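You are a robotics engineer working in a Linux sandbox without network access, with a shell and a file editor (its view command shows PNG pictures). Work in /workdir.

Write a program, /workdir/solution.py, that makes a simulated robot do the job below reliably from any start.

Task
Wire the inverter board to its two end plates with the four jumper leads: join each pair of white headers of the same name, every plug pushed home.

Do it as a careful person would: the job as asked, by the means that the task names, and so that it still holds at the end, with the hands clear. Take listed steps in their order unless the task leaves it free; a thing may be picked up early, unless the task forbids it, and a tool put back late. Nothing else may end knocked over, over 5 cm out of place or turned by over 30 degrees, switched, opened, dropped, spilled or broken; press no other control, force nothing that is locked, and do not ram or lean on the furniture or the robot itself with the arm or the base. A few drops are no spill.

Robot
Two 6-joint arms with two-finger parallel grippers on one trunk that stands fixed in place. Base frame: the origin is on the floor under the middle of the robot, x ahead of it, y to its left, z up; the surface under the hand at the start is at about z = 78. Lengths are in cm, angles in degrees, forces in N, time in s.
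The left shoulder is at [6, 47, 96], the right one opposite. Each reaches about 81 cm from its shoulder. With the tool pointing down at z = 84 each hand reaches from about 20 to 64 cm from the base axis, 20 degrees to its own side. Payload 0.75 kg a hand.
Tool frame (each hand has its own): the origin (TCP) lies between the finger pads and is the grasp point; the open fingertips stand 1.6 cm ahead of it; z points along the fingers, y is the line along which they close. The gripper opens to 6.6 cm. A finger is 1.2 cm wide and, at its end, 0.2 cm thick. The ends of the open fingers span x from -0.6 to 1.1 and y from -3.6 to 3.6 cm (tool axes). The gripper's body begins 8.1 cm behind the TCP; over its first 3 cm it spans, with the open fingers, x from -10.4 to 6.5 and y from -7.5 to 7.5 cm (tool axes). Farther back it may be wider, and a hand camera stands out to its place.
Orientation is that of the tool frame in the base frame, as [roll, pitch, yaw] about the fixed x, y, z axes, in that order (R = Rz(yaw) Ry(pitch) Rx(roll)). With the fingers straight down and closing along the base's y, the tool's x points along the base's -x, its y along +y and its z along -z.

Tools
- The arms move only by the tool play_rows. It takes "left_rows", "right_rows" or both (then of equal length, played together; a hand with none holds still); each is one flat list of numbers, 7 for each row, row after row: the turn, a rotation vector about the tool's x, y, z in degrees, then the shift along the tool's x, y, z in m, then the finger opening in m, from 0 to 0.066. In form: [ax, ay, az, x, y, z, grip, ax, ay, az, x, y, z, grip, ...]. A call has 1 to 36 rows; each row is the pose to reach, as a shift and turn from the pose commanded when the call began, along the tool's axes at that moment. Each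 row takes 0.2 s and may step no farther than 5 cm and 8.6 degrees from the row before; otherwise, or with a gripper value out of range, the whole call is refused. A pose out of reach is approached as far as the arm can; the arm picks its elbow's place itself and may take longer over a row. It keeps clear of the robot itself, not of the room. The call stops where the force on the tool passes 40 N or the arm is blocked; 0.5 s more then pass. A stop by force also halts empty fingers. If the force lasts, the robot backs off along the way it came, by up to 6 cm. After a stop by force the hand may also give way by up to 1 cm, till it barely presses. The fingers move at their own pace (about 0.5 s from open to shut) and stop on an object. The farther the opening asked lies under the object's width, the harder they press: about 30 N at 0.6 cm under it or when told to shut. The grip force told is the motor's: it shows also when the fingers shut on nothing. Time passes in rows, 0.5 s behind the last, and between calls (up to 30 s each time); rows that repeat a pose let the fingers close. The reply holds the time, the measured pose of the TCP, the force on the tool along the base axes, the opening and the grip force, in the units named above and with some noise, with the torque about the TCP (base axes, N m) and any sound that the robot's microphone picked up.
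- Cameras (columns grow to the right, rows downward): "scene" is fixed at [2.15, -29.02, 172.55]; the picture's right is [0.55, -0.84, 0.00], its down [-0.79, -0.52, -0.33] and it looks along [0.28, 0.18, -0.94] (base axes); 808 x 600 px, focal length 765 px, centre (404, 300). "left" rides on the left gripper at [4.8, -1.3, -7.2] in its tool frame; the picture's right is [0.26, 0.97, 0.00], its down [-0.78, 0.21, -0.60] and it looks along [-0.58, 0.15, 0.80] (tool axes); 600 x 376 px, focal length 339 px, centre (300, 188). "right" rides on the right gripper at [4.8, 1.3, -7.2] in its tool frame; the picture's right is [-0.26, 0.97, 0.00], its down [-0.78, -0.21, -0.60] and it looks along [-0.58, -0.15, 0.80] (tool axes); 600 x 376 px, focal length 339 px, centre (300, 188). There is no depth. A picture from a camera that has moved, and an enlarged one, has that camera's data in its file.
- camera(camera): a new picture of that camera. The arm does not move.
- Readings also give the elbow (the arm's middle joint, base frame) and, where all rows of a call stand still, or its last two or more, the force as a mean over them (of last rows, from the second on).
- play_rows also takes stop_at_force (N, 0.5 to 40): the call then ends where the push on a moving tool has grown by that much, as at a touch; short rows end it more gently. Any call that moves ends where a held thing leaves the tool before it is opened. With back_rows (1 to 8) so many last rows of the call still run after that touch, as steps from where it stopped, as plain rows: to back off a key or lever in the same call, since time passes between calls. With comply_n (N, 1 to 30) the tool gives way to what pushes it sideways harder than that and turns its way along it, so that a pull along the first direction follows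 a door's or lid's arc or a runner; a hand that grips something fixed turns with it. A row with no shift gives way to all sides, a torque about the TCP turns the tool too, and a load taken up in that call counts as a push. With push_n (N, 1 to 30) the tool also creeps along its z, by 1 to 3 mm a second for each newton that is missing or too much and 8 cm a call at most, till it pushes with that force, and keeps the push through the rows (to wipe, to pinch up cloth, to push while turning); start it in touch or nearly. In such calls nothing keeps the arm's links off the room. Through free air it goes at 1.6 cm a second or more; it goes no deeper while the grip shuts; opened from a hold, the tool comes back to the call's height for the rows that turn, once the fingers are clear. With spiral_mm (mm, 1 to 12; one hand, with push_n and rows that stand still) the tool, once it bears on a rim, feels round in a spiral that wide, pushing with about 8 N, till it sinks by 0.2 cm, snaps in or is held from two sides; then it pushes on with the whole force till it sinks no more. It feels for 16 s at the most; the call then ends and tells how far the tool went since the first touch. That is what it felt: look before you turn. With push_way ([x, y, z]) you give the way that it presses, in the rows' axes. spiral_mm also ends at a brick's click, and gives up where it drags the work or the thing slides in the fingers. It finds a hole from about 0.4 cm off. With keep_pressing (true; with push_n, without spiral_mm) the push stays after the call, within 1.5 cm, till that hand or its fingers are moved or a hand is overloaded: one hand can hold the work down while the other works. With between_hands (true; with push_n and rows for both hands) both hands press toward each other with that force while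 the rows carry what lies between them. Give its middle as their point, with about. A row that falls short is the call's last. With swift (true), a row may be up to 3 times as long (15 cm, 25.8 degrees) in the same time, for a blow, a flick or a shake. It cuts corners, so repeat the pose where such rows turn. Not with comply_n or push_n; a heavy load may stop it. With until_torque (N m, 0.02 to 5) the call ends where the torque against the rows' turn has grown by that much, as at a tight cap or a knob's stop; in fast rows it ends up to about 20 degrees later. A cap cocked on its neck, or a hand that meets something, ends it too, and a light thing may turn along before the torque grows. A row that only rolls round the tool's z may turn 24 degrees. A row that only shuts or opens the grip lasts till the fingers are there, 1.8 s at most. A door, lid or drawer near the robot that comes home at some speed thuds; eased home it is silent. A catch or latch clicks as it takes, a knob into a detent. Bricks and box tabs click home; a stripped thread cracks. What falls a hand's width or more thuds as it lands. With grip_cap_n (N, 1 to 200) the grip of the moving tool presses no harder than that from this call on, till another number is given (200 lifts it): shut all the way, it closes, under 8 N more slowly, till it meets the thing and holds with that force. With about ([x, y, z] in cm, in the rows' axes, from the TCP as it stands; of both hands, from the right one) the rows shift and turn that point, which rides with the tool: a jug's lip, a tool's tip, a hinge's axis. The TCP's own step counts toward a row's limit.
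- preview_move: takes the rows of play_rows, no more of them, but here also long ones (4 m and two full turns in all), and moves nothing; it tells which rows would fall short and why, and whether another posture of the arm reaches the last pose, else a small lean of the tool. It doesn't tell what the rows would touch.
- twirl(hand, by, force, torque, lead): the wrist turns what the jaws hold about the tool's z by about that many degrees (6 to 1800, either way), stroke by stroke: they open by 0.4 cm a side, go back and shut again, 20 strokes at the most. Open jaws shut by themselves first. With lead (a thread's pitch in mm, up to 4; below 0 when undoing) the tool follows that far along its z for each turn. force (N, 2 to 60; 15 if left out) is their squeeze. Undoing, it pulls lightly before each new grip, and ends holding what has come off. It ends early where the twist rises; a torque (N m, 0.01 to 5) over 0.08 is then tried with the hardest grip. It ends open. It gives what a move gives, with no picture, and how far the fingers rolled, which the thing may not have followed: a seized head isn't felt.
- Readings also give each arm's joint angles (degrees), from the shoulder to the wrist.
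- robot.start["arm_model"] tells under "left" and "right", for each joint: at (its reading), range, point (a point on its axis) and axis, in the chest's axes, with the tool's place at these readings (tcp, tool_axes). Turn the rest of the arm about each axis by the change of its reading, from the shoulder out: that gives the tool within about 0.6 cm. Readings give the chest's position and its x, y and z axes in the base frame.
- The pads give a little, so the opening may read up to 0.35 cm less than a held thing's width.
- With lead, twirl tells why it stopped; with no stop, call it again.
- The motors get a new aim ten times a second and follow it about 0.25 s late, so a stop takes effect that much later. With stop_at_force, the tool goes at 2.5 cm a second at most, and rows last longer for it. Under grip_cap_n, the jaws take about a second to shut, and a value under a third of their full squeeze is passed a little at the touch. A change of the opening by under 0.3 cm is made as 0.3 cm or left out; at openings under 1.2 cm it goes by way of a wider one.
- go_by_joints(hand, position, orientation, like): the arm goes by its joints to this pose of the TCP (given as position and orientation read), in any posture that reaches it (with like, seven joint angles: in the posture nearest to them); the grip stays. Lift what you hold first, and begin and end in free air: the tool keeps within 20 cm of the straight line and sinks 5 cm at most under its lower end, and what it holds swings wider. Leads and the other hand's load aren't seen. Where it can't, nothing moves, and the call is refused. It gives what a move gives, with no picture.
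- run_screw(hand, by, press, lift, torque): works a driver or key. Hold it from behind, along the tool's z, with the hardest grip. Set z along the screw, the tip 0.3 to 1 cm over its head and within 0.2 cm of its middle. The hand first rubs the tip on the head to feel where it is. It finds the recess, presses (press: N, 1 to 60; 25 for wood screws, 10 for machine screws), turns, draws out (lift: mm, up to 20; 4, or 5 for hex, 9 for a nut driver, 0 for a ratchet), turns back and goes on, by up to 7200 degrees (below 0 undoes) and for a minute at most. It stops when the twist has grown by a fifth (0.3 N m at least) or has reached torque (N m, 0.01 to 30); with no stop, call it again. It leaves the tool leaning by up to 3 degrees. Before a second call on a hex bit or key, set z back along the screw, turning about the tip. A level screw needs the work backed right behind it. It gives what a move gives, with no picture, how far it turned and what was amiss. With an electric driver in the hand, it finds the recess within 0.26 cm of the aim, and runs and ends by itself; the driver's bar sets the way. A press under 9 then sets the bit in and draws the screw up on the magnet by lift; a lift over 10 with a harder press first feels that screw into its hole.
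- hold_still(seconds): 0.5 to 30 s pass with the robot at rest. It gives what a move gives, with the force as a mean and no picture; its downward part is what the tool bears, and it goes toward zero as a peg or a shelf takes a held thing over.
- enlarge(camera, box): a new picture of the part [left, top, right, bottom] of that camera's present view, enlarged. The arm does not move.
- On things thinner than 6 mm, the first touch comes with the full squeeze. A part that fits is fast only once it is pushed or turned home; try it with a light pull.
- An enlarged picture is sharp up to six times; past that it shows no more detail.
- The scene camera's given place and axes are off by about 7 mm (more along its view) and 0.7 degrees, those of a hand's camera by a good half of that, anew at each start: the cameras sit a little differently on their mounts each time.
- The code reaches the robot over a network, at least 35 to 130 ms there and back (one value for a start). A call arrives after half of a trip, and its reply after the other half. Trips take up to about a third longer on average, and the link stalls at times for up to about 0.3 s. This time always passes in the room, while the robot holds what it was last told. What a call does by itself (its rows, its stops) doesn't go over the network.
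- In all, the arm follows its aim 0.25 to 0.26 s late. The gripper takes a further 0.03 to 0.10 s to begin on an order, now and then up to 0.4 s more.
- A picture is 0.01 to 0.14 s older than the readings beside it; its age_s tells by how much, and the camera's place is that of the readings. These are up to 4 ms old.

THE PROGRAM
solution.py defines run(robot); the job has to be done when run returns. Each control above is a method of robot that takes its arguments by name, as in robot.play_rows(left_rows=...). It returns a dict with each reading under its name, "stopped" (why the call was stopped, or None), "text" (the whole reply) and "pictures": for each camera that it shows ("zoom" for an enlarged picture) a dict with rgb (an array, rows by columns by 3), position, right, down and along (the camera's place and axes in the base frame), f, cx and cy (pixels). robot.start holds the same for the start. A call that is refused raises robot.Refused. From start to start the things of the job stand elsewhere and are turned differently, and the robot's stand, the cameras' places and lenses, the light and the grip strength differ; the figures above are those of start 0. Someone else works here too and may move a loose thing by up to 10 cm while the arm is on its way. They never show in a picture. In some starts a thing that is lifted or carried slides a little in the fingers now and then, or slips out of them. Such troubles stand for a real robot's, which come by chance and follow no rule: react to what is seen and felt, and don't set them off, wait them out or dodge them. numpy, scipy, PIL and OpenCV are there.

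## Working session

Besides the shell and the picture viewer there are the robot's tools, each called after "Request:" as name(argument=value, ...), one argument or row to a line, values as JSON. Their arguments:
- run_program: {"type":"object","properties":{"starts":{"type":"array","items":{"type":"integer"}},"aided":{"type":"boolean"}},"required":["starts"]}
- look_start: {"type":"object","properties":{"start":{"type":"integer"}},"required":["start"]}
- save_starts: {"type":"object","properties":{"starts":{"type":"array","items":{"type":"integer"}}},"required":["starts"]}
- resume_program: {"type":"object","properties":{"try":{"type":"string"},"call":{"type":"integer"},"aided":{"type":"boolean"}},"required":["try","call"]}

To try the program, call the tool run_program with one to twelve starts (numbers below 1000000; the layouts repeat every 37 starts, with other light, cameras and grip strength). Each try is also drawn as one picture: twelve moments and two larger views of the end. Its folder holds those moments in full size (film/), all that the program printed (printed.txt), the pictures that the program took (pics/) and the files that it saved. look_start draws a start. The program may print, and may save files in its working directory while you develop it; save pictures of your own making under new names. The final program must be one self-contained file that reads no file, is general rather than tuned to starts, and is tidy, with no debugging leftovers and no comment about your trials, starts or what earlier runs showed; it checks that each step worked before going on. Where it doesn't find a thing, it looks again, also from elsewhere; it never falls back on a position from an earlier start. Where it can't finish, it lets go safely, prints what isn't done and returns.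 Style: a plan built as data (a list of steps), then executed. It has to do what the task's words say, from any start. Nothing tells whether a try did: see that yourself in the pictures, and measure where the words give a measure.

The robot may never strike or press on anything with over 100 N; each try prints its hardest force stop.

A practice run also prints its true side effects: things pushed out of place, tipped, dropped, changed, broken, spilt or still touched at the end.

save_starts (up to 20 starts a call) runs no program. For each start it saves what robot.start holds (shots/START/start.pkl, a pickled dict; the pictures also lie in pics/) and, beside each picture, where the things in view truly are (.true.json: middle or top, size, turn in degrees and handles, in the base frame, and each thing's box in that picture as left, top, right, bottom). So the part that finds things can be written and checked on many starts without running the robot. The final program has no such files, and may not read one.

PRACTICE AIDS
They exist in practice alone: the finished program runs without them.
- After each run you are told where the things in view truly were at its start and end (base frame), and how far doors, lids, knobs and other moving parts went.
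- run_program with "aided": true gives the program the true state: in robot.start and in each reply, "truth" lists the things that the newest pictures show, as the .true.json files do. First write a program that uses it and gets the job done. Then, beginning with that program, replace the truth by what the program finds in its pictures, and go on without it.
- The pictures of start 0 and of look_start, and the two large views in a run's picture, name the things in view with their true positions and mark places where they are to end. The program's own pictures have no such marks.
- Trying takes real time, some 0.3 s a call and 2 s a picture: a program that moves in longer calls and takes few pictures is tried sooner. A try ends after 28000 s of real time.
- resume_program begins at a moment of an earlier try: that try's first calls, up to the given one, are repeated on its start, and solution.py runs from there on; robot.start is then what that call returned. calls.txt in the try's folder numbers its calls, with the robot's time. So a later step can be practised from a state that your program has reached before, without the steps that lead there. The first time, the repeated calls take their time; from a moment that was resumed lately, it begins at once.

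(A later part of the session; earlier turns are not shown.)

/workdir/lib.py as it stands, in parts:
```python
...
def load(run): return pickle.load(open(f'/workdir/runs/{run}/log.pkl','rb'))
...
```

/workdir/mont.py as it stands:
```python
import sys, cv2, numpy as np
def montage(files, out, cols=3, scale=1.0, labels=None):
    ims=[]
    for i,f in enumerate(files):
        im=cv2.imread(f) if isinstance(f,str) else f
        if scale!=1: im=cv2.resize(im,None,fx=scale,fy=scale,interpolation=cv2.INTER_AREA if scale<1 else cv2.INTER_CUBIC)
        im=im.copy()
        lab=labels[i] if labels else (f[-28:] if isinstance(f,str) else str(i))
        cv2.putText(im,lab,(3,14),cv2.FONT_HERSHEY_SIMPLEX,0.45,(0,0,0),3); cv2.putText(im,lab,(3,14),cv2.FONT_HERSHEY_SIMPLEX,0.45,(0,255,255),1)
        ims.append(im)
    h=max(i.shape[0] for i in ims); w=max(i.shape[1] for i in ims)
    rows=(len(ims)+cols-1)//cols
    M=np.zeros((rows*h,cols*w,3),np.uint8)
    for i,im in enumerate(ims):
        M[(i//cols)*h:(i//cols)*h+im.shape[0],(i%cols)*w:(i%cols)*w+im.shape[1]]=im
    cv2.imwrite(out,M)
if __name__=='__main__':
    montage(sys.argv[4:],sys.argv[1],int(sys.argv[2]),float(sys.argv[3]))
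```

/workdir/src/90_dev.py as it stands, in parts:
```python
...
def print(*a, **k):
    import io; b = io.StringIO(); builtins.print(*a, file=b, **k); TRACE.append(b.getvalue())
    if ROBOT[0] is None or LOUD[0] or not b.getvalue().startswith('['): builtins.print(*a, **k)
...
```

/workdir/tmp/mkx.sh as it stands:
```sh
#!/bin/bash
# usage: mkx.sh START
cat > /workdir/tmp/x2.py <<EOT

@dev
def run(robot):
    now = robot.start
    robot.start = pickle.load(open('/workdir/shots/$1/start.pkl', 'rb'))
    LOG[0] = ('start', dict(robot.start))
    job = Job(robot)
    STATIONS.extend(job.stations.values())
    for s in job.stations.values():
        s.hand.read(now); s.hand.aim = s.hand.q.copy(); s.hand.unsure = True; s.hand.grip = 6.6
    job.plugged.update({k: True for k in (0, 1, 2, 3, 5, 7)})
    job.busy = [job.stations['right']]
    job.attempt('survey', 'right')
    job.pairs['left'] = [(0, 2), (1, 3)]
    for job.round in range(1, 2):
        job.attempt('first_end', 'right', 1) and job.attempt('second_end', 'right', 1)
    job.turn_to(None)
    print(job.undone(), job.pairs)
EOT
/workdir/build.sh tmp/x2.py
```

```bash
cd /workdir && cat runs/058_start69/trace.txt | cut -c1-260; ls runs/058_start69/ runs/ | tail -60; cat src/74_plug.py
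```

```text
[4] renew 0.51 0.73 [-0.13  0.16 -0.1   0.14  0.02 -0.27]
[10] jig 0.88 [50.96  7.31 81.86  1.31 -1.51 -2.41]
[14] face 0.97 [48.74  7.7  81.37  2.93  0.25 -1.89]
[14] votes [ 0.71 -0.13]
[21] jig 0.97 [50.12  7.37 81.74  1.71 -1.25 -2.41]
[21] leads 3 [(array([ -8., -12.]), 2, 0.75, 0)]
[21] options [(15.93, array([-11.77, -21.77]), True, 180)]
[21] grasp 0.0 15 0
[23] fingers 0.96 [ 0.18  0.06  0.01  0.09 -0.26 -0.25]
[24] plug 0.91 [ 0.33 -0.66  0.29 -0.46 -0.91  1.3 ]
[24] grasp -0.8 15 0
[26] plug 0.96 [-0.28 -0.01  0.08 -0.29  0.94  0.53]
[29] plug 0.95 [-0.    0.05  0.05 -0.16  1.23 -0.03]
[29] landed [ 0.19 -0.03 -0.07]
[31] plug 0.94 [-0.01 -0.02  0.03  0.03 -0.1   0.16]
[31] landed [-0.08 -0.13  0.11]
[32] grip 0.93 32.7
[49] jig 0.98 [50.21  7.3  81.75  1.73 -1.23 -2.45]
[49] leads 2 [(array([ -8., -13.]), 2, 0.76, 0)]
[49] options [(16.23, array([ -7.69, -23.46]), True, 90)]
[49] grasp 0.22 15 0
[51] plug 0.79 [ 0.27 -0.7   0.44  0.42 -2.62 -2.82]
[51] grasp -0.6 15 0
[53] plug 0.65 [-0.13  0.    0.04 -0.3  -1.74 -4.17]
[56] plug 0.73 [ 0.12  0.05  0.1  -1.34  2.01  9.62]
[56] landed [-0.1  -0.26 -0.08]
[57] grip 0.74 32.9
[74] jig 0.97 [50.3   7.2  81.71  1.61 -1.28 -2.52]
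[74] leads 3 [(array([ -8., -14.]), 2, 0.78, 0)]
[74] options [(4.06, array([ -8.23, -24.4 ]), False, 0), (2.26, array([ -8.23, -24.4 ]), True, 0), (12.36, array([-6.67, -3.67]), False, 0), (7.96, array([-6.67, -3.67]), True, 0)]
[74] grasp 0.0 15 0
[76] plug 0.92 [-0.   -0.78  0.39 -0.41 -1.87  1.82]
[76] grasp -0.8 15 0
[78] plug 0.98 [-0.03  0.12  0.07 -0.05 -0.91 -0.27]
[81] plug 0.97 [ 0.    0.    0.06 -0.24  1.05 -0.15]
[81] landed [-0.01  0.12 -0.04]
[82] grip 0.93 33.2
[96] jig 0.97 [50.13  7.34 81.71  1.76 -1.16 -2.45]
[96] leads 2 [(array([-10., -16.]), 2, 0.77, 0)]
[96] options [(6.01, array([-6.74, -5.98]), False, 0), (9.05, array([-6.74, -5.98]), True, 0), (1.31, array([-12.58, -25.93]), False, 0)]
[96] grasp 0.47 33 0
[98] plug 0.86 [-0.32 -0.83  0.41 -0.27 -2.75  1.29]
[98] grasp -0.44 33 0
[100] plug 0.95 [ 0.02  0.07  0.08  0.15 -0.61 -0.27]
[103] plug 0.95 [ 0.05  0.02  0.06 -0.14  0.23  0.02]
[103] landed [-0.05 -0.01 -0.08]
[104] grip 0.93 32.7
[105] held 0.78 [-0.17 -0.04  0.09 -0.23  5.52 -1.65]
[111] held 0.92 [ 0.21  0.03 -0.05  0.64 -5.75  1.29]
[112] header 0.95 [-0.39 -0.17 -0.29  3.16  0.36  1.28]
[115] header 0.94 [-0.03  0.04  0.21  0.07  1.18 -0.3 ]
[117] tip [-0.06 -0.18  0.48] [ 5.54  8.83 -0.71] 0.96 34 [-8.1 -8.1  3.5]
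[119] tip [-0.01 -0.04  0.53] [ 5.69  8.87 -0.6 ] 0.96 33 [ 3.2  3.6 -3.4]
[121] tip [-0.05 -0.   -0.11] [ 5.73  8.69 -0.32] 0.95 34 [0.7 1.5 4.4]
[123] tip [-0.04  0.   -0.23] [ 5.76  8.85 -0.26] 0.95 34 [-6.5 -5.1  7.7]
[125] tip [-0.06  0.01 -0.31] [-0.38 -0.41 -0.65] 0.95 33 [-5.6 -9.2  9.1]
[127] mating 0.85 [ 0.04 -0.02 -0.01  1.08  2.02  0.58]
[127] tip [-0.    0.   -0.45] [-2.07  1.23 -0.1 ] 0.95 31 [-4.2 -1.3 14.4]
[127] pushed 4 False 0.86 -0.18 False
[129] tip [ 0.02 -0.01 -0.87] [-1.01  0.94  0.2 ] 0.9 30 [-2.3 -0.6 16.8]
[129] pushed 9 True 0.43 0.53 False
at call 134 gun.count(False), standpoint, patient=self.round == 0)
  File "solution.py", line 1817, in first_end
    self.plug_in(pick.slot)
  File "solution.py", line 1618, in plug_in
    self.seat(slot)
  File "solution.py", line 1624, in seat
    height, self.target = self.see_seat(self.target, reach)
  File "solution.py", line 1570, in see_seat
    DBG('seat', view, [Part('header', HEADER)], socket, inverse(header) @ socket.pose, height, plug.score, list(shades))
NameError: name 'shades' is not defined

055_start86
055_start98
056_start63
056_start65
056_start67
056_start69
056_start71
056_start73
056_start75
056_start77
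056_start79
056_start83
056_start85
056_start87
058_start69

runs/058_start69/:
calls.txt
dbg_010_jig.jpg
dbg_014_face.jpg
dbg_021_jig.jpg
dbg_021_leads.jpg
dbg_023_fingers.jpg
dbg_024_plug.jpg
dbg_026_plug.jpg
dbg_029_plug.jpg
dbg_031_plug.jpg
dbg_049_jig.jpg
dbg_049_leads.jpg
dbg_051_plug.jpg
dbg_053_plug.jpg
dbg_056_plug.jpg
dbg_074_jig.jpg
dbg_074_leads.jpg
dbg_076_plug.jpg
dbg_078_plug.jpg
dbg_081_plug.jpg
dbg_096_jig.jpg
dbg_096_leads.jpg
dbg_098_plug.jpg
dbg_100_plug.jpg
dbg_103_plug.jpg
dbg_105_held.jpg
dbg_111_held.jpg
dbg_112_header.jpg
dbg_115_header.jpg
dbg_117_mating.jpg
dbg_119_mating.jpg
dbg_121_mating.jpg
dbg_123_mating.jpg
dbg_125_mating.jpg
dbg_127_mating.jpg
dbg_129_mating.jpg
film
film.png
log.pkl
pics
printed.txt
solution.py
trace.txt

    # ---- plugging in

    def held_lean(self):
        return np.degrees(np.arctan2(self.held[2, 2], -self.held[2, 0]))

    def cocked(self, tip, upright=False):
        """The tool pose that has the nose's tip there, with its far outer corner the lowest, or else upright.

        Where the plug has turned in the fingers, the tool follows it no farther than its least lean.
        """
        sign = self.hand.sign
        tip = np.multiply(tip, [1, sign, 1])
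        short = self.least_lean - self.held_lean()
        if upright:
            tilt = frame(SEATED[:3, :3]) @ turn_about(PIVOT - NOSE_TIP, Y, max(short, 0))
        else:
            tilt = turn(Y, max(9, short + 5)) @ turn(X, -6 * sign) @ frame(SEATED[:3, :3])
        return self.target @ shift(tip) @ tilt @ shift(-NOSE_TIP) @ inverse(self.held)

    def limit_lean(self):
        """Find the flattest that the bench and the joints let the tool lie with the plug in the header."""
        leans = range(26, 70, 2)
        self.least_lean = next((lean for lean in leans if self.hand.reach(self.target @ SEATED @ grasp(lean)) > 6), leans[0])

    def see_header(self, slot, back, wide):
        """Measure the header's pose from so far back along the line of sight; tells whether it was found."""
        hand, shape = self.hand, jig_shape(SLOTS[slot], self.plugged)
        near = self.cocked([0, 0, 0.4])
        self.carry(shift(back * unit((near @ hand.camera)[:3, 3] - place(self.target, -0.5 * Z))) @ near)
        if hand.unsure:
            hand.renew_aim()
        if wide:
            self.see_held()
        views = [hand.look()] + ([] if wide else [hand.look(place(self.target, -0.5 * Z), 2.5)])
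        for view, corners in itertools.product(views, (PLUG_BODY, PLUG_NOSE)):
            view.hide(place(view.tool @ self.held, corners))
        ray = unit(self.target[:3, 3] - views[0].eye)
        spread = (-2, -1, 0, 1, 2) if wide else (0,)
        starts = [nudge(self.target, np.r_[ray * 0.8 * i, ray * np.radians(2.5 * j)]) for i in spread for j in spread]
        best = max((fit(views[:1], shape, T, (1, 3), (0.2, 0.15, 0.1, 0.06, 0.03))
                    for T in seek(views[0], shape, starts, 2.8 if wide else 0.8, 4)), key=lambda f: f.score)
        if not wide:
            best = fit(views, shape, best.pose, (0.5, 1), (0.05, 0.03, 0.02))
        DBG('header', views[-1], shape, best, inverse(self.target) @ best.pose)
        if best.score > 0.68:
            self.target = best.pose
            self.limit_lean()
        return best.score > 0.68

    def find_header(self, slot):
        """Find the header in a wide search, then measure it from nearer."""
        for back in 7, 9, 5:
            if self.see_header(slot, back, True) and self.see_header(slot, 5, False):
                return
        raise Trouble('the header is not where it was seen')

    def see_mating(self, depth=0.03):
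        """Measure the held plug and the header in one picture; gives the nose's tip in the header's frame."""
        hand = self.hand
        self.feel_held()
        view = hand.look((place(self.target, -0.9 * Z) + place(hand.pose @ self.held, -0.8 * Z)) / 2, 2.8)
        plug = view.tool @ self.held
        shape = [PLUG[0], PLUG[2], Part('nose', PLUG_NOSE, behind=['body'], keep=lambda p: place(
            inverse(self.target) @ plug, p)[:, 2] > 0.45)]
        for pitches in (0,), (-24, -12, 0, 12, 24):
            starts = seek(view, shape, [plug @ turn_about(PIVOT, Y, pitch) for pitch in pitches], 0.6, 2)
            held = max((fit([view], shape, T, (0.15, (3, 6, 3)), (0.1, 0.06, 0.04, 0.02), axes=plug[:3, :3])
                        for T in starts), key=lambda f: f.merit)
            if held.score > 0.7:
                break
        DBG('mating', view, shape, held, inverse(plug) @ held.pose)
        if held.support('stripe') < 0.5:
            raise Trouble('the plug in the fingers cannot be made out')
        self.held = inverse(view.tool) @ held.pose
        for corners in PLUG_BODY, PLUG_NOSE:
            view.hide(place(held.pose, corners))
        header = self.fit_header(view, self.target, 0.4, (0.3, 0.3, depth), 0.2)
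        if header.score < 0.85:
            wider = self.fit_header(view, self.target, 1.2, (1, 1, 0.2), 2)
            header = wider if wider.score > max(0.75, header.score + 0.05) else header
        if header.score > 0.5:
            self.target = header.pose
        DBG('tip', place(inverse(self.target) @ held.pose, NOSE_TIP), show(inverse(self.target) @ held.pose @ inverse(SEATED))[3:], header.score, round(self.held_lean()), hand.force)
        return place(inverse(self.target) @ held.pose, NOSE_TIP) * [1, hand.sign, 1]

    @staticmethod
    def fit_header(view, header, reach, *sigma):
        """One header, moved mostly across the line of sight."""
        shape = [Part('header', HEADER)]
        return fit([view], shape, seek(view, shape, [header], reach)[0], sigma, (0.08, 0.05, 0.03, 0.02),
                   prior=header, axes=axes_from(Y, header[:3, 3] - view.eye))

    def held_tilt(self):
        """Degrees by which the held plug's top leans away from the robot."""
        return -np.degrees(self.target[:3, 0] @ self.hand.pose[:3, :3] @ self.held[:3, 2])

    def push(self, tip, force, upright=False, rows=4):
        """Bring the nose's tip toward a place, pushing with this force."""
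        force = self.target[:3, :3] @ np.multiply(force, [1, self.hand.sign, 1])
        point = place(self.held, PIVOT if upright else NOSE_TIP)
        self.hand.bear(self.cocked(tip, upright), force, point, rows)

    def enter(self, bias):
        """Dip a corner of the nose into the mouth, slide it to the mouth's far wall and let it sink.

        bias is how far to aim off, learnt from the misses. Gives the place of the tip, or None.
        """
        start = np.array([-0.17, -0.04, 0.0])
        for height in 0.8, 0.6, 0.6, 0.6:
            self.carry(self.cocked(start + bias + height * Z), pace=0.8)
            miss = np.abs(self.see_mating() - start - bias)[:2].max()
            if miss < 0.2:
                break
        if miss > 0.55:
            raise Astray('the wire holds the plug back')
        self.push(start + bias, [0, 0, -1.0], rows=5)
        tip = self.see_mating()
        if tip[2] > 0.12:
            self.push(start + bias - 0.1 * Z, [0, 0, -2.0])
            tip = self.see_mating()
        lean = self.held_lean()
        for force in 0.8, 1.4, 2.0, 2.6:
            if tip[2] < -0.15 and np.abs(tip[:2]).max() < 0.3:
                return tip
            if not (-0.5 < tip[0] < (0.12 if tip[2] < 0.05 else -0.06) and -0.3 < tip[1] < (0.25 if force < 1 else 0.1)):
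                bias[:2] += 0.4 * (start - tip)[:2] * (force < 1)
                return None
            short = [tip[0] < 0.02 and tip[2] > -0.1 and self.held_lean() > lean - 2.5, tip[1] < -0.06]
            if any(short):
                self.push([min(tip[0] + 0.15 * short[0], 0.03), 0, -0.1],
                          [force * short[0], (force + 0.7) * short[1], -0.7], rows=3)
            self.push([min(tip[0] + 0.1 * short[0], 0), 0, -0.3], [0, 0, -2.0], rows=2)
            tip = self.see_mating()
            if not any(short):
                break
        return tip if tip[2] < 0.03 and abs(tip[1]) < 0.08 and abs(tip[0]) < 0.25 else None

    def right_plug(self, tip):
        """Stand the plug up in the mouth; tells whether it is in. A pull turns it back between the fingers."""
        for pull in 0, 2, 3.5, 5.5, 8:
            self.push([np.clip(tip[0], -0.15, 0.05), 0, -0.4], [-pull, 0, -max(2.5, 0.6 * pull)], True, 6)
            tip = self.see_mating()
            if tip[2] > -0.05 or self.held_tilt() < 5:
                break
        if tip[2] > -0.17 or np.abs(tip[:2]).max() > 0.3:
            return False
        ray = place(inverse(self.target), (self.hand.pose @ self.hand.camera)[:3, 3])
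        self.target = self.target @ shift(ray * tip[0] / ray[0])
        return True

    def push_in(self):
        """Push the plug in, drawing it upright and swaying it where it sticks; tells whether it snapped home."""
        hand, snapped, stuck, depth, pull = self.hand, False, False, 0.0, 0.0
        self.least_lean = max(self.least_lean, self.held_lean() - 2)
        for force in PUSHES:
            pull = np.clip(0.5 * (pull + self.held_tilt()), -0.4, 5)
            pressed_on = snapped
            with contextlib.suppress(Stopped):
                for push in [(*sway, -12) for sway in SWAYS if stuck] + [(-pull, 0, -force)]:
                    self.push([0, 0, -0.9], push, True, 3)
                    snapped |= hand.heard('snap')
            snapped |= hand.heard('snap')
            depth, before = -self.see_mating(0.005)[2], depth
            stuck = depth < min(0.6, before + 0.1) and not snapped
            over_rim = place(inverse(self.target) @ hand.pose @ hand.fingers, [0.75, 0, 1.6])[2]
            DBG('pushed', force, snapped, over_rim, pull, stuck)
            if pressed_on or hand.unsure or over_rim < 0.05 or depth > 0.83 and (snapped or force > 15):
                break
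        return snapped and depth > 0.6

    def see_seat(self, header, reach):
        """How far the plug in a header stands over its seat, or None where there is none; and the header's pose."""
        hand, reaches = self.hand, (0.1, 0.06, 0.04, 0.02)
        distance = gap(hand.pose @ hand.camera, header)[0]
        view = hand.look(header[:3, 3], float(np.clip(0.3 * distance / max(reach, 1), 1.5, 6)))
        tie = dict(sigma=((0.5, 0.5, 0.05 * reach), 0.7), axes=axes_from(Y, header[:3, 3] - view.eye))
        starts = [seek(view, socketed(height), [header @ shift(height * Z) @ SEATED], reach)[0] for height in (0, 0.3, 0.6)]
        plug = max((fit([view], [PLUG[0], PLUG[2]], T, reaches=reaches, **tie) for T in starts), key=lambda f: f.merit)
        view.hide(place(plug.pose, PLUG_BODY))
        starts = [plug.pose @ inverse(SEATED) @ shift(-height * Z) for height in np.arange(0, 0.9, 0.15)]
        socket = max((fit([view], [Part('header', HEADER)], T, reaches=reaches, **tie) for T in starts),
                     key=lambda f: f.merit)
        eye, stripe = place(inverse(socket.pose), [view.eye, place(plug.pose, STRIPE.mean(0))])
        seated = place(SEATED, STRIPE.mean(0))
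        height = (eye + (stripe - eye) * (seated - eye)[0] / (stripe - eye)[0] - seated)[2]
        DBG('seat', view, [Part('header', HEADER)], socket, inverse(header) @ socket.pose, height, plug.score, list(shades))
        if min(plug.score, socket.score) > 0.45 and stripe_shade(view, plug.pose) < 0.92 and -0.2 < height < 0.9:
            return height, socket.pose
        return None, header

    def grip_in_header(self, slot, height):
        """Take hold of the plug that stands so high in the header last seen."""
        plug = self.take(self.target @ shift(height * Z) @ SEATED, 2.0, slot, socketed(height))
        self.target = plug @ inverse(SEATED) @ shift(-height * Z)
        self.jig = levelled(self.target) @ shift(-SLOTS[slot] * Y)
        self.origin = None

    def lift(self, height):
        self.hand.relax()
        self.carry(shift(height * Z) @ self.hand.pose, pace=0.4)

    def set_in(self, slot, bias):
        """Find a header, and try a few times to set the held plug upright in its mouth."""
        self.target = self.header(slot)
        self.limit_lean()
        self.find_header(slot)
        for _ in range(3):
            tip = self.enter(bias)
            if tip is not None and self.right_plug(tip):
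                return
            self.lift(0.9)
        raise Trouble('the plug does not enter the header')

    def plug_in(self, slot):
        """Put the held plug, which is near the header, into it and see that it is home.

        A bent lead topples when it is put down, so the plug stays in the fingers from one try to the next.
        """
        bias = np.zeros(3)
        for tries_left in reversed(range(ENTRIES)):
            try:
                self.set_in(slot, bias)
                break
            except Trouble as trouble:
                if self.held is None or not tries_left:
                    raise
                print(f'header {slot + 1}: {trouble}; trying again')
                DBG('TROUBLE again', str(trouble))
                self.lift(1.6)
        self.plugged[slot], self.origin = False, None
        self.plugged[slot] = self.push_in()
        self.let_go()
        self.jig = levelled(self.target) @ shift(-SLOTS[slot] * Y)
        self.seat(slot)

    def seat(self, slot):
        """With the hand before the header: see that its plug is home, and push it again if it is not."""
        for pushes_left in 3, 2, 1, 0:
            for reach in 0.6, 1.5, 3.0:
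                height, self.target = self.see_seat(self.target, reach)
                self.hand.retreat(2.0)
                if height is not None:
                    break
            if height is None or height < HOME or not pushes_left:
                break
            self.plugged[slot] = False
            self.grip_in_header(slot, height)
            self.limit_lean()
            self.see_mating()
            self.plugged[slot] = self.push_in()
            self.let_go()
        if height is None and not self.plugged[slot]:
            del self.plugged[slot]
            raise Trouble('the plug has not stayed in the header')
        self.plugged[slot] = height is None or height < HOME

    def revisit(self, slot):
        """Go to a header whose plug may not be home, and see to it."""
        self.target = self.header(slot)
        self.travel(self.target @ SEATED @ grasp(46) @ shift(-5 * Z), 2.0)
        self.target = self.see_seat(self.target, 3.0)[1]
        self.seat(slot)

    def inspect(self):
        """Look along this side's headers; gives the slots whose plugs are not seen to be home."""
        for veer, slant in FACINGS:
            jig = self.face_headers(veer, slant)[1]
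            if jig is not None:
                heights = {slot: self.see_seat(jig @ shift(SLOTS[slot] * Y), 0.6)[0]
                           for slot in self.slots if slot in self.plugged}
                return [slot for slot, height in heights.items() if height is None or height > HOME]
        raise Trouble('the headers are not where they were seen')

    def pull_out(self, slot):
        """Take a plug out of its header again."""
        hand = self.hand
        self.target = self.header(slot)
        self.grip_in_header(slot, 0.0)
        tool, flat = hand.pose, self.header(slot) @ frame(axes_from(Z, hand.sign * Y), [-8, 6 * hand.sign, 0.5 - RIM])
        straight = [(0, 0, force) for force in (*PUSHES, 32)]
        pulls = straight[:4] + [(*sway, 19) for sway in SWAYS] + straight[4:]
        with contextlib.suppress(Stopped):
            for force in pulls:
                hand.bear(shift(0.6 * Z) @ tool, np.array(force, float), place(self.held, PIVOT), 3)
                DBG('pulled', force, offset(tool, hand.pose)[:3], hand.width)
                if hand.heard('pop') or hand.pose[2, 3] - tool[2, 3] > 1.5:
                    break
        if not hand.heard('pop') and (hand.width < 0.55 or hand.pose[2, 3] - tool[2, 3] < 1.5):
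            self.let_go()
            raise Trouble('the plug does not come out')
        del self.plugged[slot]
        self.origin = flat @ grasp(40) @ inverse(hand.fingers), flat
        self.carry(shift(3 * Z) @ tool)
        self.see_held()
```

View /workdir/runs/058_start69/film.png

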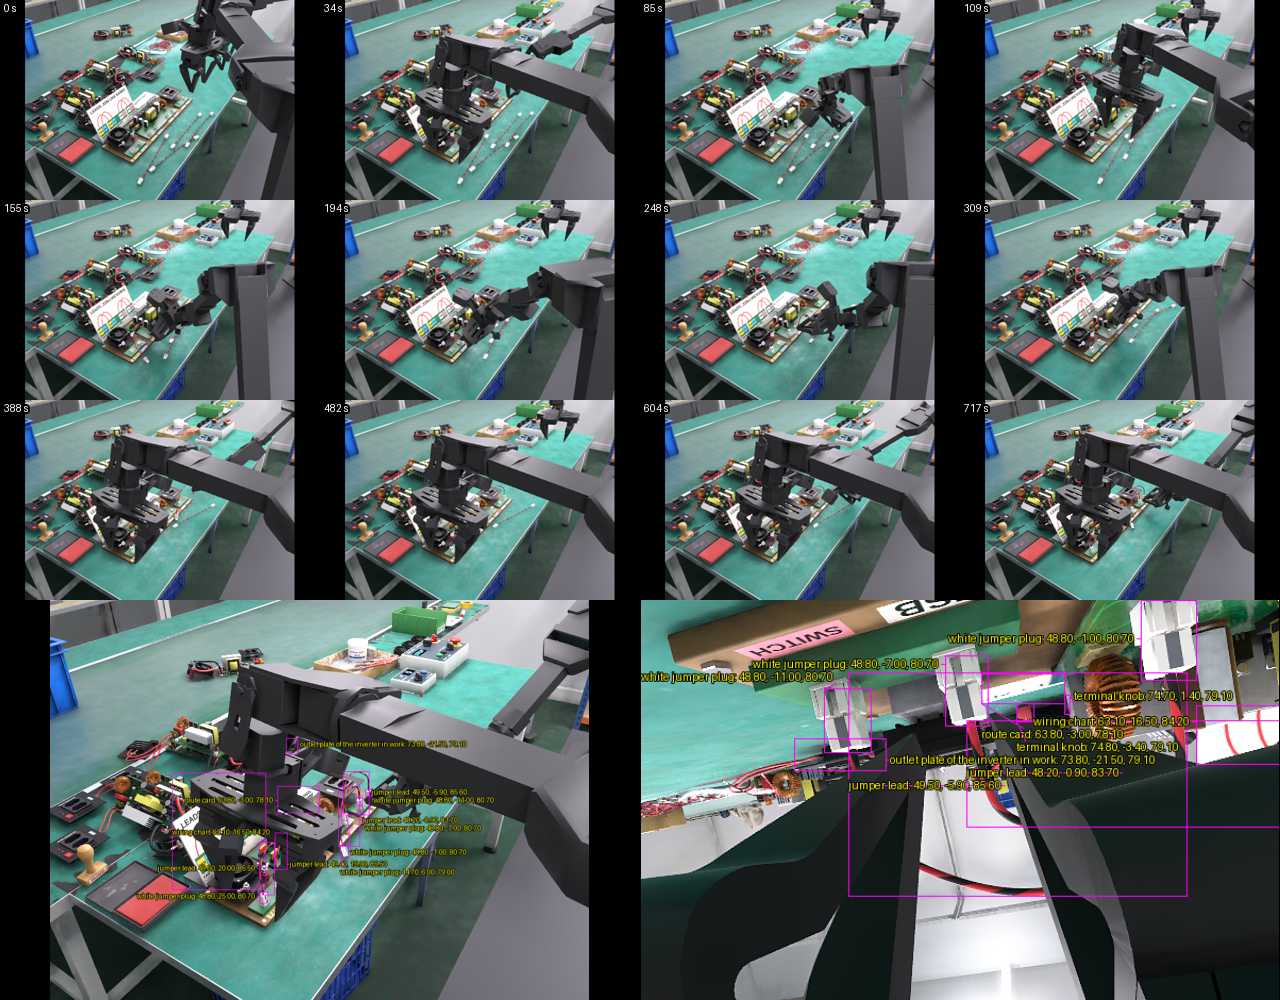

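```bash
cd /workdir && sed -i 's/height, plug.score, list(shades))/height, plug.score, stripe_shade(view, plug.pose))/' src/74_plug.py && tmp/mkx.sh 67
```

```text
(no output)
```

Request:
resume_program(
  try="056_start67",
  call=428,
)

```text
start 67: the program ran to its end; ended at 725 s after 148 calls; force stops 0; side effects: none; picture: runs/059_start67/film.png
truly, at the start (base frame, cm): jumper lead middle [30.7, 9.6, 78.2]; white jumper plug middle [31.0, 20.1, 78.4], turned -180.0 degrees; white jumper plug middle [30.2, -0.8, 78.4], turned -5.0 degrees; jumper lead middle [40.5, -28.0, 78.3]; white jumper plug middle [36.0, -18.5, 78.4], turned -154.0 degrees; white jumper plug middle [45.1, -37.4, 78.4], turned 26.0 degrees; jumper lead middle [31.1, 4.4, 78.3]; white jumper plug middle [30.9, 14.9, 78.7], turned -178.0 degrees; white jumper plug middle [31.2, -6.1, 78.4], turned 0.0 degrees; jumper lead middle [38.0, -25.3, 78.2]; white jumper plug middle [38.4, -14.8, 78.4], turned 178.0 degrees; white jumper plug middle [37.6, -35.8, 78.4], turned -2.0 degrees; wiring chart middle [58.1, 1.5, 84.2], turned -90.0 degrees; ink pad middle [64.0, 18.8, 78.8], turned -90.0 degrees; fan plate of the leaning inverter of the left stac middle [66.4, 6.1, 79.8], turned -90.0 degrees; fan rotor of the leaning inverter of the left stac middle [67.7, 6.1, 80.4], turned to 0.0 degrees (shut 0.0, open 360.0)
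truly, at the end (base frame, cm): jumper lead middle [44.5, 1.0, 85.5]; white jumper plug middle [43.8, 6.0, 80.7], turned -90.0 degrees; white jumper plug middle [43.8, -4.0, 80.7], turned -89.0 degrees; jumper lead middle [30.9, -22.8, 78.1]; white jumper plug middle [33.4, -28.2, 79.5], turned 105.0 degrees; jumper lead middle [44.8, 5.0, 85.5]; white jumper plug middle [43.8, 10.0, 80.7], turned -90.0 degrees; white jumper plug middle [43.8, 0.0, 80.7], turned -90.0 degrees; jumper lead middle [44.7, -20.8, 85.5]; white jumper plug middle [43.8, -16.0, 80.7], turned -90.0 degrees; white jumper plug middle [43.8, -26.0, 80.7], turned -90.0 degrees; ink pad middle [64.0, 18.8, 78.8], turned -90.0 degrees; red rocker switch of the inverter in work middle [66.8, -33.3, 79.8], turned to -11.0 degrees (shut -11.0, open 11.0); wiring chart middle [58.1, 1.5, 84.2], turned -90.0 degrees; outlet plate of the inverter in work middle [68.8, -36.5, 79.1], turned 90.0 degrees
truly, parts that move: fan rotor of the leaning inverter of the left stac turns from 0 (shut) to 360 (open) degrees: 0 at the start, 0 to 0 on the way, 0 at the end; red rocker switch of the inverter in work turns from -11 (shut) to 11 (open) degrees: -11 at the start, -11 to -11 on the way, -11 at the end; fan rotor of the flat inverter of the left stack turns from 0 (shut) to 360 (open) degrees: 0 at the start, 0 to 0 on the way, 0 at the end
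first_end ('right', 1): the plug is not in the fingers
first_end ('right', 1): no loose lead was found within reach
first_end ('right', 1): no loose lead was found within reach
```

```bash
cd /workdir && cat runs/059_start67/trace.txt | cut -c1-260; ls runs/059_start67/
```

```text
[4] renew 0.17 0.43 [-0.2  -0.62  0.28  0.42 -0.15 -0.28]
[10] jig 0.95 [42.26 -8.9  80.04 -1.15  2.17  2.63]
[14] face 0.91 [43.56 -8.86 79.51 -2.99  0.38  1.89]
[14] votes [ 1.72 -0.93]
[22] jig 0.95 [41.89 -8.37 79.57 -1.12  1.68  2.66]
[22] leads 4 [(array([ -2., -21.]), 2, 0.78, 0)]
[22] options [(17.91, array([  0.89, -31.41]), True, 270)]
[22] grasp 0.0 15 0
[24] fingers 0.96 [ 0.33 -0.04  0.26  0.03 -0.28 -0.  ]
[25] plug 0.75 [ 0.2   0.54 -0.34  1.59 -1.13 -0.69]
[25] grasp -0.8 15 0
[27] plug 0.77 [-0.08 -0.11 -0.02 -0.31 -0.16 -2.31]
[30] plug 0.81 [ 0.   -0.11 -0.   -0.16  0.64  4.99]
[30] landed [ 0.02 -0.13 -0.06]
[31] grip 0.74 28.0
[49] jig 0.95 [41.88 -8.41 79.51 -1.17  1.7   2.66]
[49] leads 2 [(array([ -9., -23.]), 1, 0.0, 0)]
[49] options [(20.63, array([ -5.18, -13.11]), True, 180)]
[49] grasp 0.55 15 0
[51] plug 0.78 [-0.06 -0.58  0.96  2.13 -0.28  3.57]
[51] grasp 0.62 30 0
[53] plug 0.79 [ 0.24 -0.14  0.53  0.15  0.96 -1.93]
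[53] grasp -0.2 30 0
[55] plug 0.93 [-0.09  0.04  0.12 -0.2   0.51  0.33]
[58] plug 0.92 [-0.16  0.08  0.09 -0.29  1.18 -2.  ]
[58] landed [0.3  0.07 0.07]
[60] plug 0.91 [-0.02  0.04  0.04 -0.05  0.26 -0.24]
[60] landed [0.21 0.07 0.13]
[62] plug 0.91 [-0.    0.03  0.05 -0.06  0.36 -0.47]
[62] landed [0.18 0.11 0.09]
[64] plug 0.90 [-0.01  0.02  0.03 -0.02 -0.02 -0.53]
[64] landed [0.18 0.09 0.04]
[65] grip 0.96 28.1
[87] jig 0.95 [41.89 -8.38 79.58 -1.12  1.71  2.65]
[87] leads 4 [(array([-13.,  -4.]), 1, 0.0, 0), (array([-21., -11.]), 1, 0.0, 0)]
[87] options [(20.39, array([-11.05, -13.63]), True, 180)]
[87] grasp 1.15 15 16
[89] plug 0.86 [ 0.87  0.15  0.4  -5.5  -5.51 -3.42]
[89] grasp 0.75 15 16
[91] plug 0.79 [-0.2  -0.14  0.01  0.15 -0.65 -7.54]
[94] plug 0.64 [-0.04 -0.11 -0.03  0.32 -1.9  -0.74]
[94] landed [ 0.07  0.11 -0.05]
[95] grip 0.0 22.1
first_end ('right', 1): the plug is not in the fingers
[95] TROUBLE the plug is not in the fingers
[107] jig 0.94 [41.11 -7.99 80.37  0.    1.83  2.56]
[107] leads 1 [(array([-14.,  -8.]), 1, 0.0, 0)]
[107] options [(24.73, array([-3.65, -9.74]), True, 180)]
[107] grasp 0.0 15 0
[109] plug 0.74 [ 0.39 -0.2   0.63 12.01 -2.43 -2.15]
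[109] grasp -0.66 15 0
[111] plug 0.63 [-0.35 -0.19 -0.01  1.14 -9.02 -4.49]
[113] plug 0.64 [ 0.06 -0.08 -0.13  0.21 -1.07  0.22]
[116] plug 0.69 [-0.13 -0.08  0.03  1.18 -3.2   5.65]
[116] landed [-0.04 -0.1  -0.03]
[117] grip 0.77 28.4
[138] jig 0.95 [41.15 -7.89 80.44  0.11  1.74  2.61]
[138] leads 0 []
[138] options []
first_end ('right', 1): no loose lead was found within reach
[138] TROUBLE no loose lead was found within reach
[147] jig 0.94 [42.28 -8.77 79.88 -1.26  1.59  2.69]
[147] leads 3 []
[147] options []
first_end ('right', 1): no loose lead was found within reach
[147] TROUBLE no loose lead was found within reach
['header 5 from the left has no plug that is home', 'header 7 from the left has no plug that is home'] {'right': [(7, 5), (6, 4)], 'left': [(0, 2), (1, 3)]}
calls.txt
dbg_010_jig.jpg
dbg_014_face.jpg
dbg_022_jig.jpg
dbg_022_leads.jpg
dbg_024_fingers.jpg
dbg_025_plug.jpg
dbg_027_plug.jpg
dbg_030_plug.jpg
dbg_049_jig.jpg
dbg_049_leads.jpg
dbg_051_plug.jpg
dbg_053_plug.jpg
dbg_055_plug.jpg
dbg_058_plug.jpg
dbg_060_plug.jpg
dbg_062_plug.jpg
dbg_064_plug.jpg
dbg_087_jig.jpg
dbg_087_leads.jpg
dbg_089_plug.jpg
dbg_091_plug.jpg
dbg_094_plug.jpg
dbg_107_jig.jpg
dbg_107_leads.jpg
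dbg_109_plug.jpg
dbg_111_plug.jpg
dbg_113_plug.jpg
dbg_116_plug.jpg
dbg_138_jig.jpg
dbg_138_leads.jpg
dbg_147_jig.jpg
dbg_147_leads.jpg
film
film.png
log.pkl
pics
printed.txt
solution.py
trace.txt
```

```bash
cd /workdir/runs/059_start67 && python3 ../../mont.py ../../tmp/m.png 1 1.0 dbg_022_leads.jpg dbg_049_leads.jpg dbg_087_leads.jpg dbg_107_leads.jpg dbg_138_leads.jpg
```

```text
(no output)
```

View /workdir/tmp/m.png

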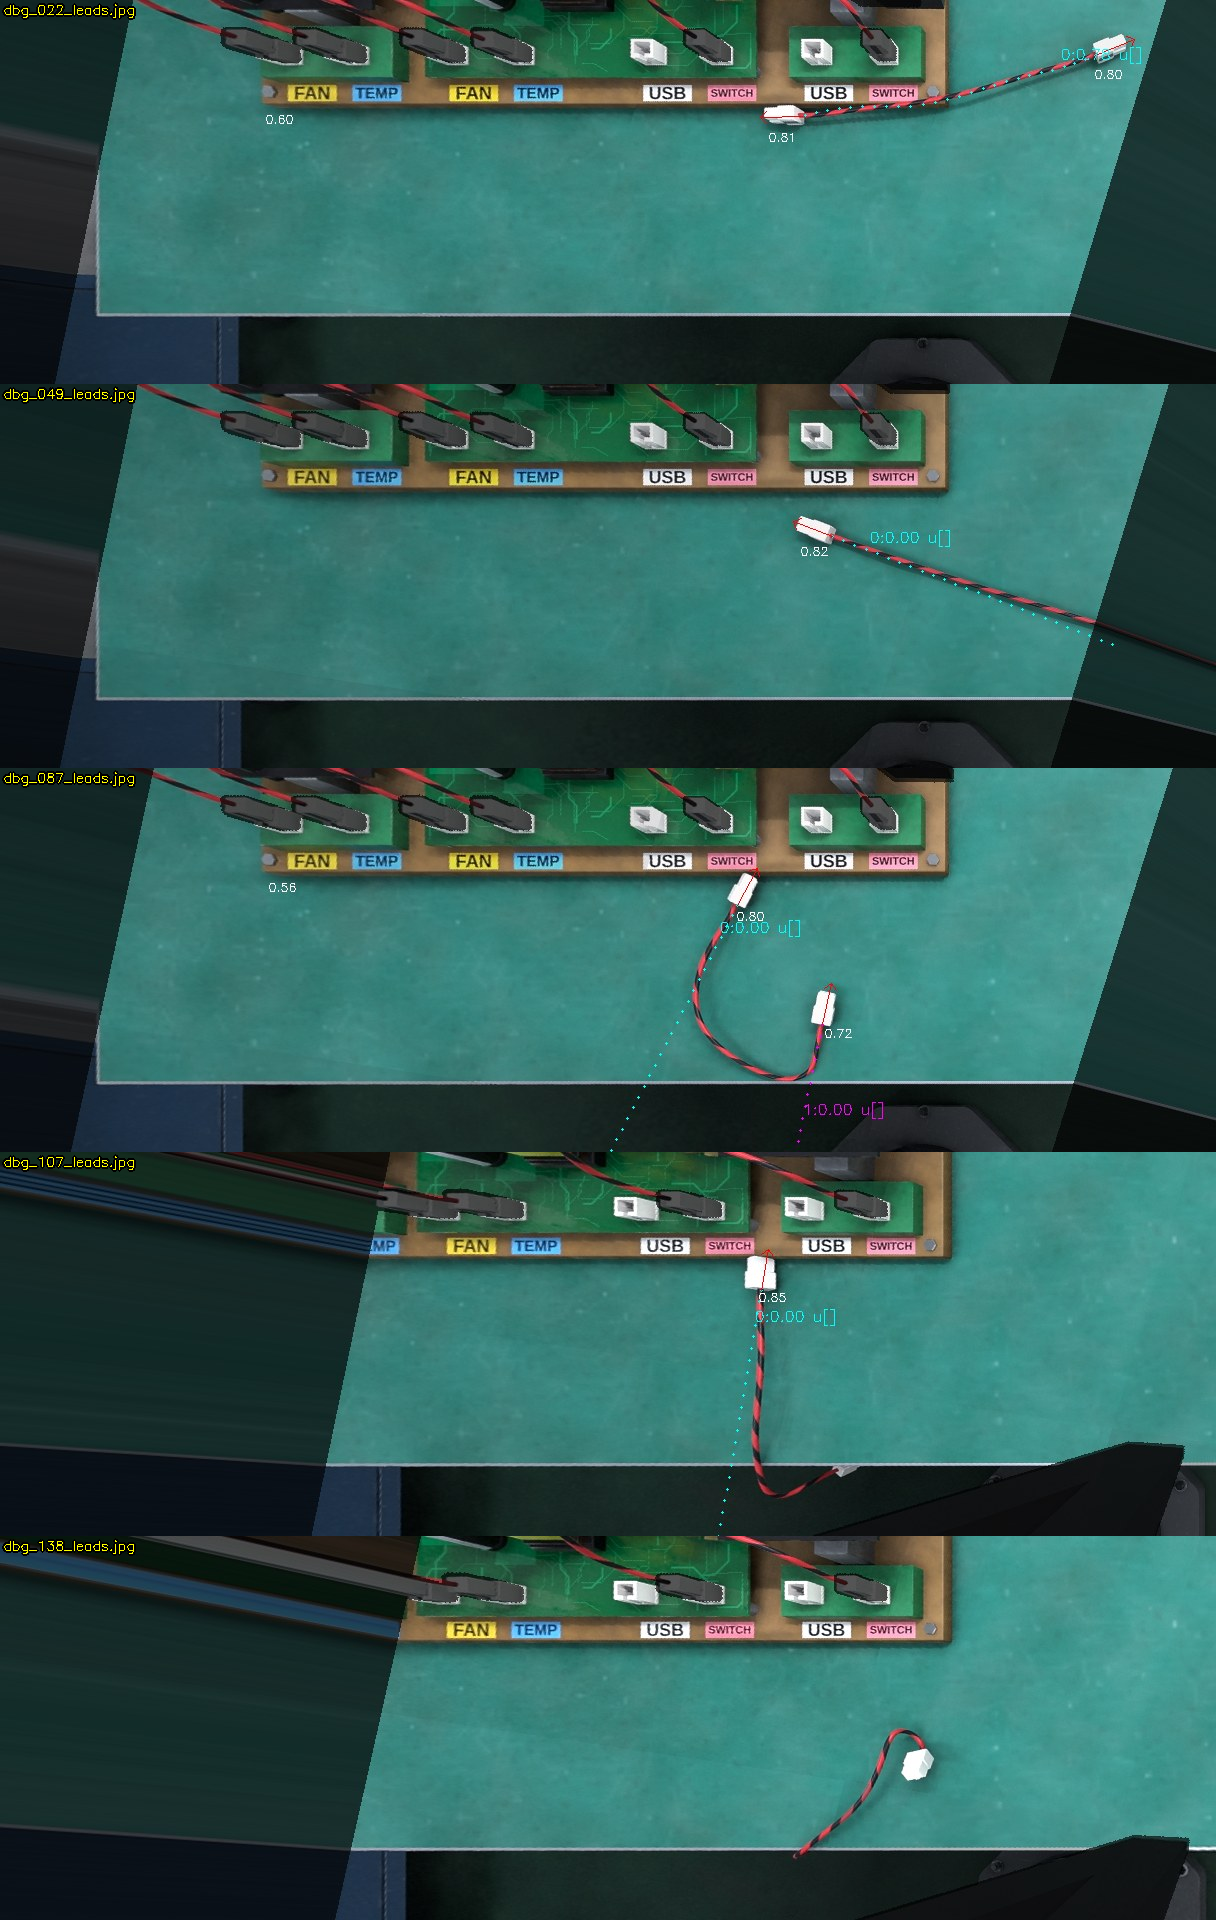

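```bash
cd /workdir && cat > tmp/a.py <<'EOF'
import pickle, numpy as np
np.set_printoptions(precision=1, suppress=True, linewidth=200)
log = pickle.load(open('runs/059_start67/log.pkl','rb'))
print(np.array(log[0][1]['arm_model']['right']['range']).tolist())
for t,r in log:
    if t in('start','state'): continue
    if r['name']=='play_rows' and (31<=r['call']<=42 or 65<=r['call']<=80):
        print(r['call'], len(r['args']['right_rows'])//7, np.array(r['right_position']), np.array(r['right_joint angles']), r['right_grip_width'])
EOF
python3 tmp/a.py
```

```text
[[-175.0, 175.0], [-104.0, 70.0], [0.0, 0.0], [2.0, 178.0], [-175.0, 175.0], [-105.0, 126.0], [-175.0, 175.0]]
31 3 [ 44.3 -38.4  80. ] [ 19.4  25.3   0.  109.5 -18.   48.2 -84.7] 0.74
32 3 [ 44.3 -38.2  81.7] [ 19.4  23.2   0.  108.8 -16.7  50.7 -86.4] 0.74
33 14 [ 33.6 -39.1  81.7] [ 22.   12.4   0.  127.2 -11.4  50.3 -48.3] 0.74
34 5 [ 33.5 -39.   85. ] [ 22.3   7.5   0.  125.6 -10.5  56.9 -49.7] 0.74
35 11 [ 32.9 -38.9  84.7] [ 40.1   0.7   0.  145.3 -58.   41.   13.7] 0.74
36 11 [ 32.5 -38.8  83.7] [ 59.2  24.    0.  152.3 -91.5  68.3  79.6] 0.74
37 3 [ 32.5 -38.8  83.7] [ 59.2  24.    0.  152.4 -91.6  68.3  79.7] 6.59
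38 2 [ 32.6 -38.9  83.8] [ 58.8  24.    0.  152.3 -92.   68.5  79.1] 6.59
39 2 [ 32.7 -38.9  83.9] [ 58.5  24.    0.  152.3 -92.4  68.7  79.1] 6.59
40 3 [ 32.8 -38.9  83.9] [ 58.5  24.    0.  152.3 -92.4  68.7  79.1] 6.59
41 4 [ 31.2 -37.8  85.1] [ 64.2  20.7   0.  152.6 -86.1  69.7  76.7] 6.59
42 24 [ 30.4 -36.5 104.2] [ 26.9 -16.6   0.  111.1  -4.5  87.1 -63.1] 6.59
65 3 [ 38.1 -22.1  79.6] [ 26.7  21.    0.  129.4  87.4  23.1  51.5] 0.96
66 4 [ 38.1 -22.   81.4] [ 26.7  18.    0.  129.2  79.9  23.6  59.3] 0.96
67 6 [ 35.  -15.4  81.5] [ 36.5  20.7   0.  123.4  71.7  25.5  66.6] 0.96
68 6 [ 35.  -15.3  84.9] [ 36.5  15.3   0.  122.7  60.9  27.9  78.4] 0.96
69 36 [ 35.  -14.9  84.8] [ 50.   15.1   0.  117.  -10.4  26.5  34.1] 0.96
70 36 [ 34.5 -14.6  84.9] [ 59.7  15.    0.  126.6 -80.7  24.7 -11.5] 0.96
71 36 [ 34.5 -15.1  84.2] [  53.5   14.9    0.   136.3 -149.5   22.9  -58.2] 0.96
72 6 [ 34.5 -15.4  83.9] [  50.9   14.9    0.   137.2 -162.5   22.   -65.2] 0.96
73 13 [ 34.6 -15.3  83.4] [  62.9   33.2    0.   139.4 -144.2   70.4  -85.4] 0.96
74 3 [ 34.6 -15.3  83.5] [  62.9   33.3    0.   139.4 -144.3   70.7  -85.6] 6.56
75 2 [ 34.6 -15.2  83.5] [  62.8   33.3    0.   139.3 -144.7   70.7  -85.9] 6.59
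76 2 [ 34.6 -15.1  83.5] [  62.7   33.3    0.   139.3 -145.1   70.7  -86.2] 6.59
77 3 [ 34.6 -15.1  83.5] [  62.6   33.2    0.   139.3 -145.1   70.7  -86.2] 6.59
78 4 [ 32.7 -16.2  84.4] [  65.5   31.     0.   143.6 -142.7   73.   -85.4] 6.59
79 36 [ 30.6 -33.7 102.4] [ 40.1 -12.1   0.  111.8 -16.4  85.6 -64.7] 6.59
80 4 [ 30.3 -36.4 104.1] [ 27.  -16.4   0.  111.1  -4.5  87.2 -62.7] 6.59
```

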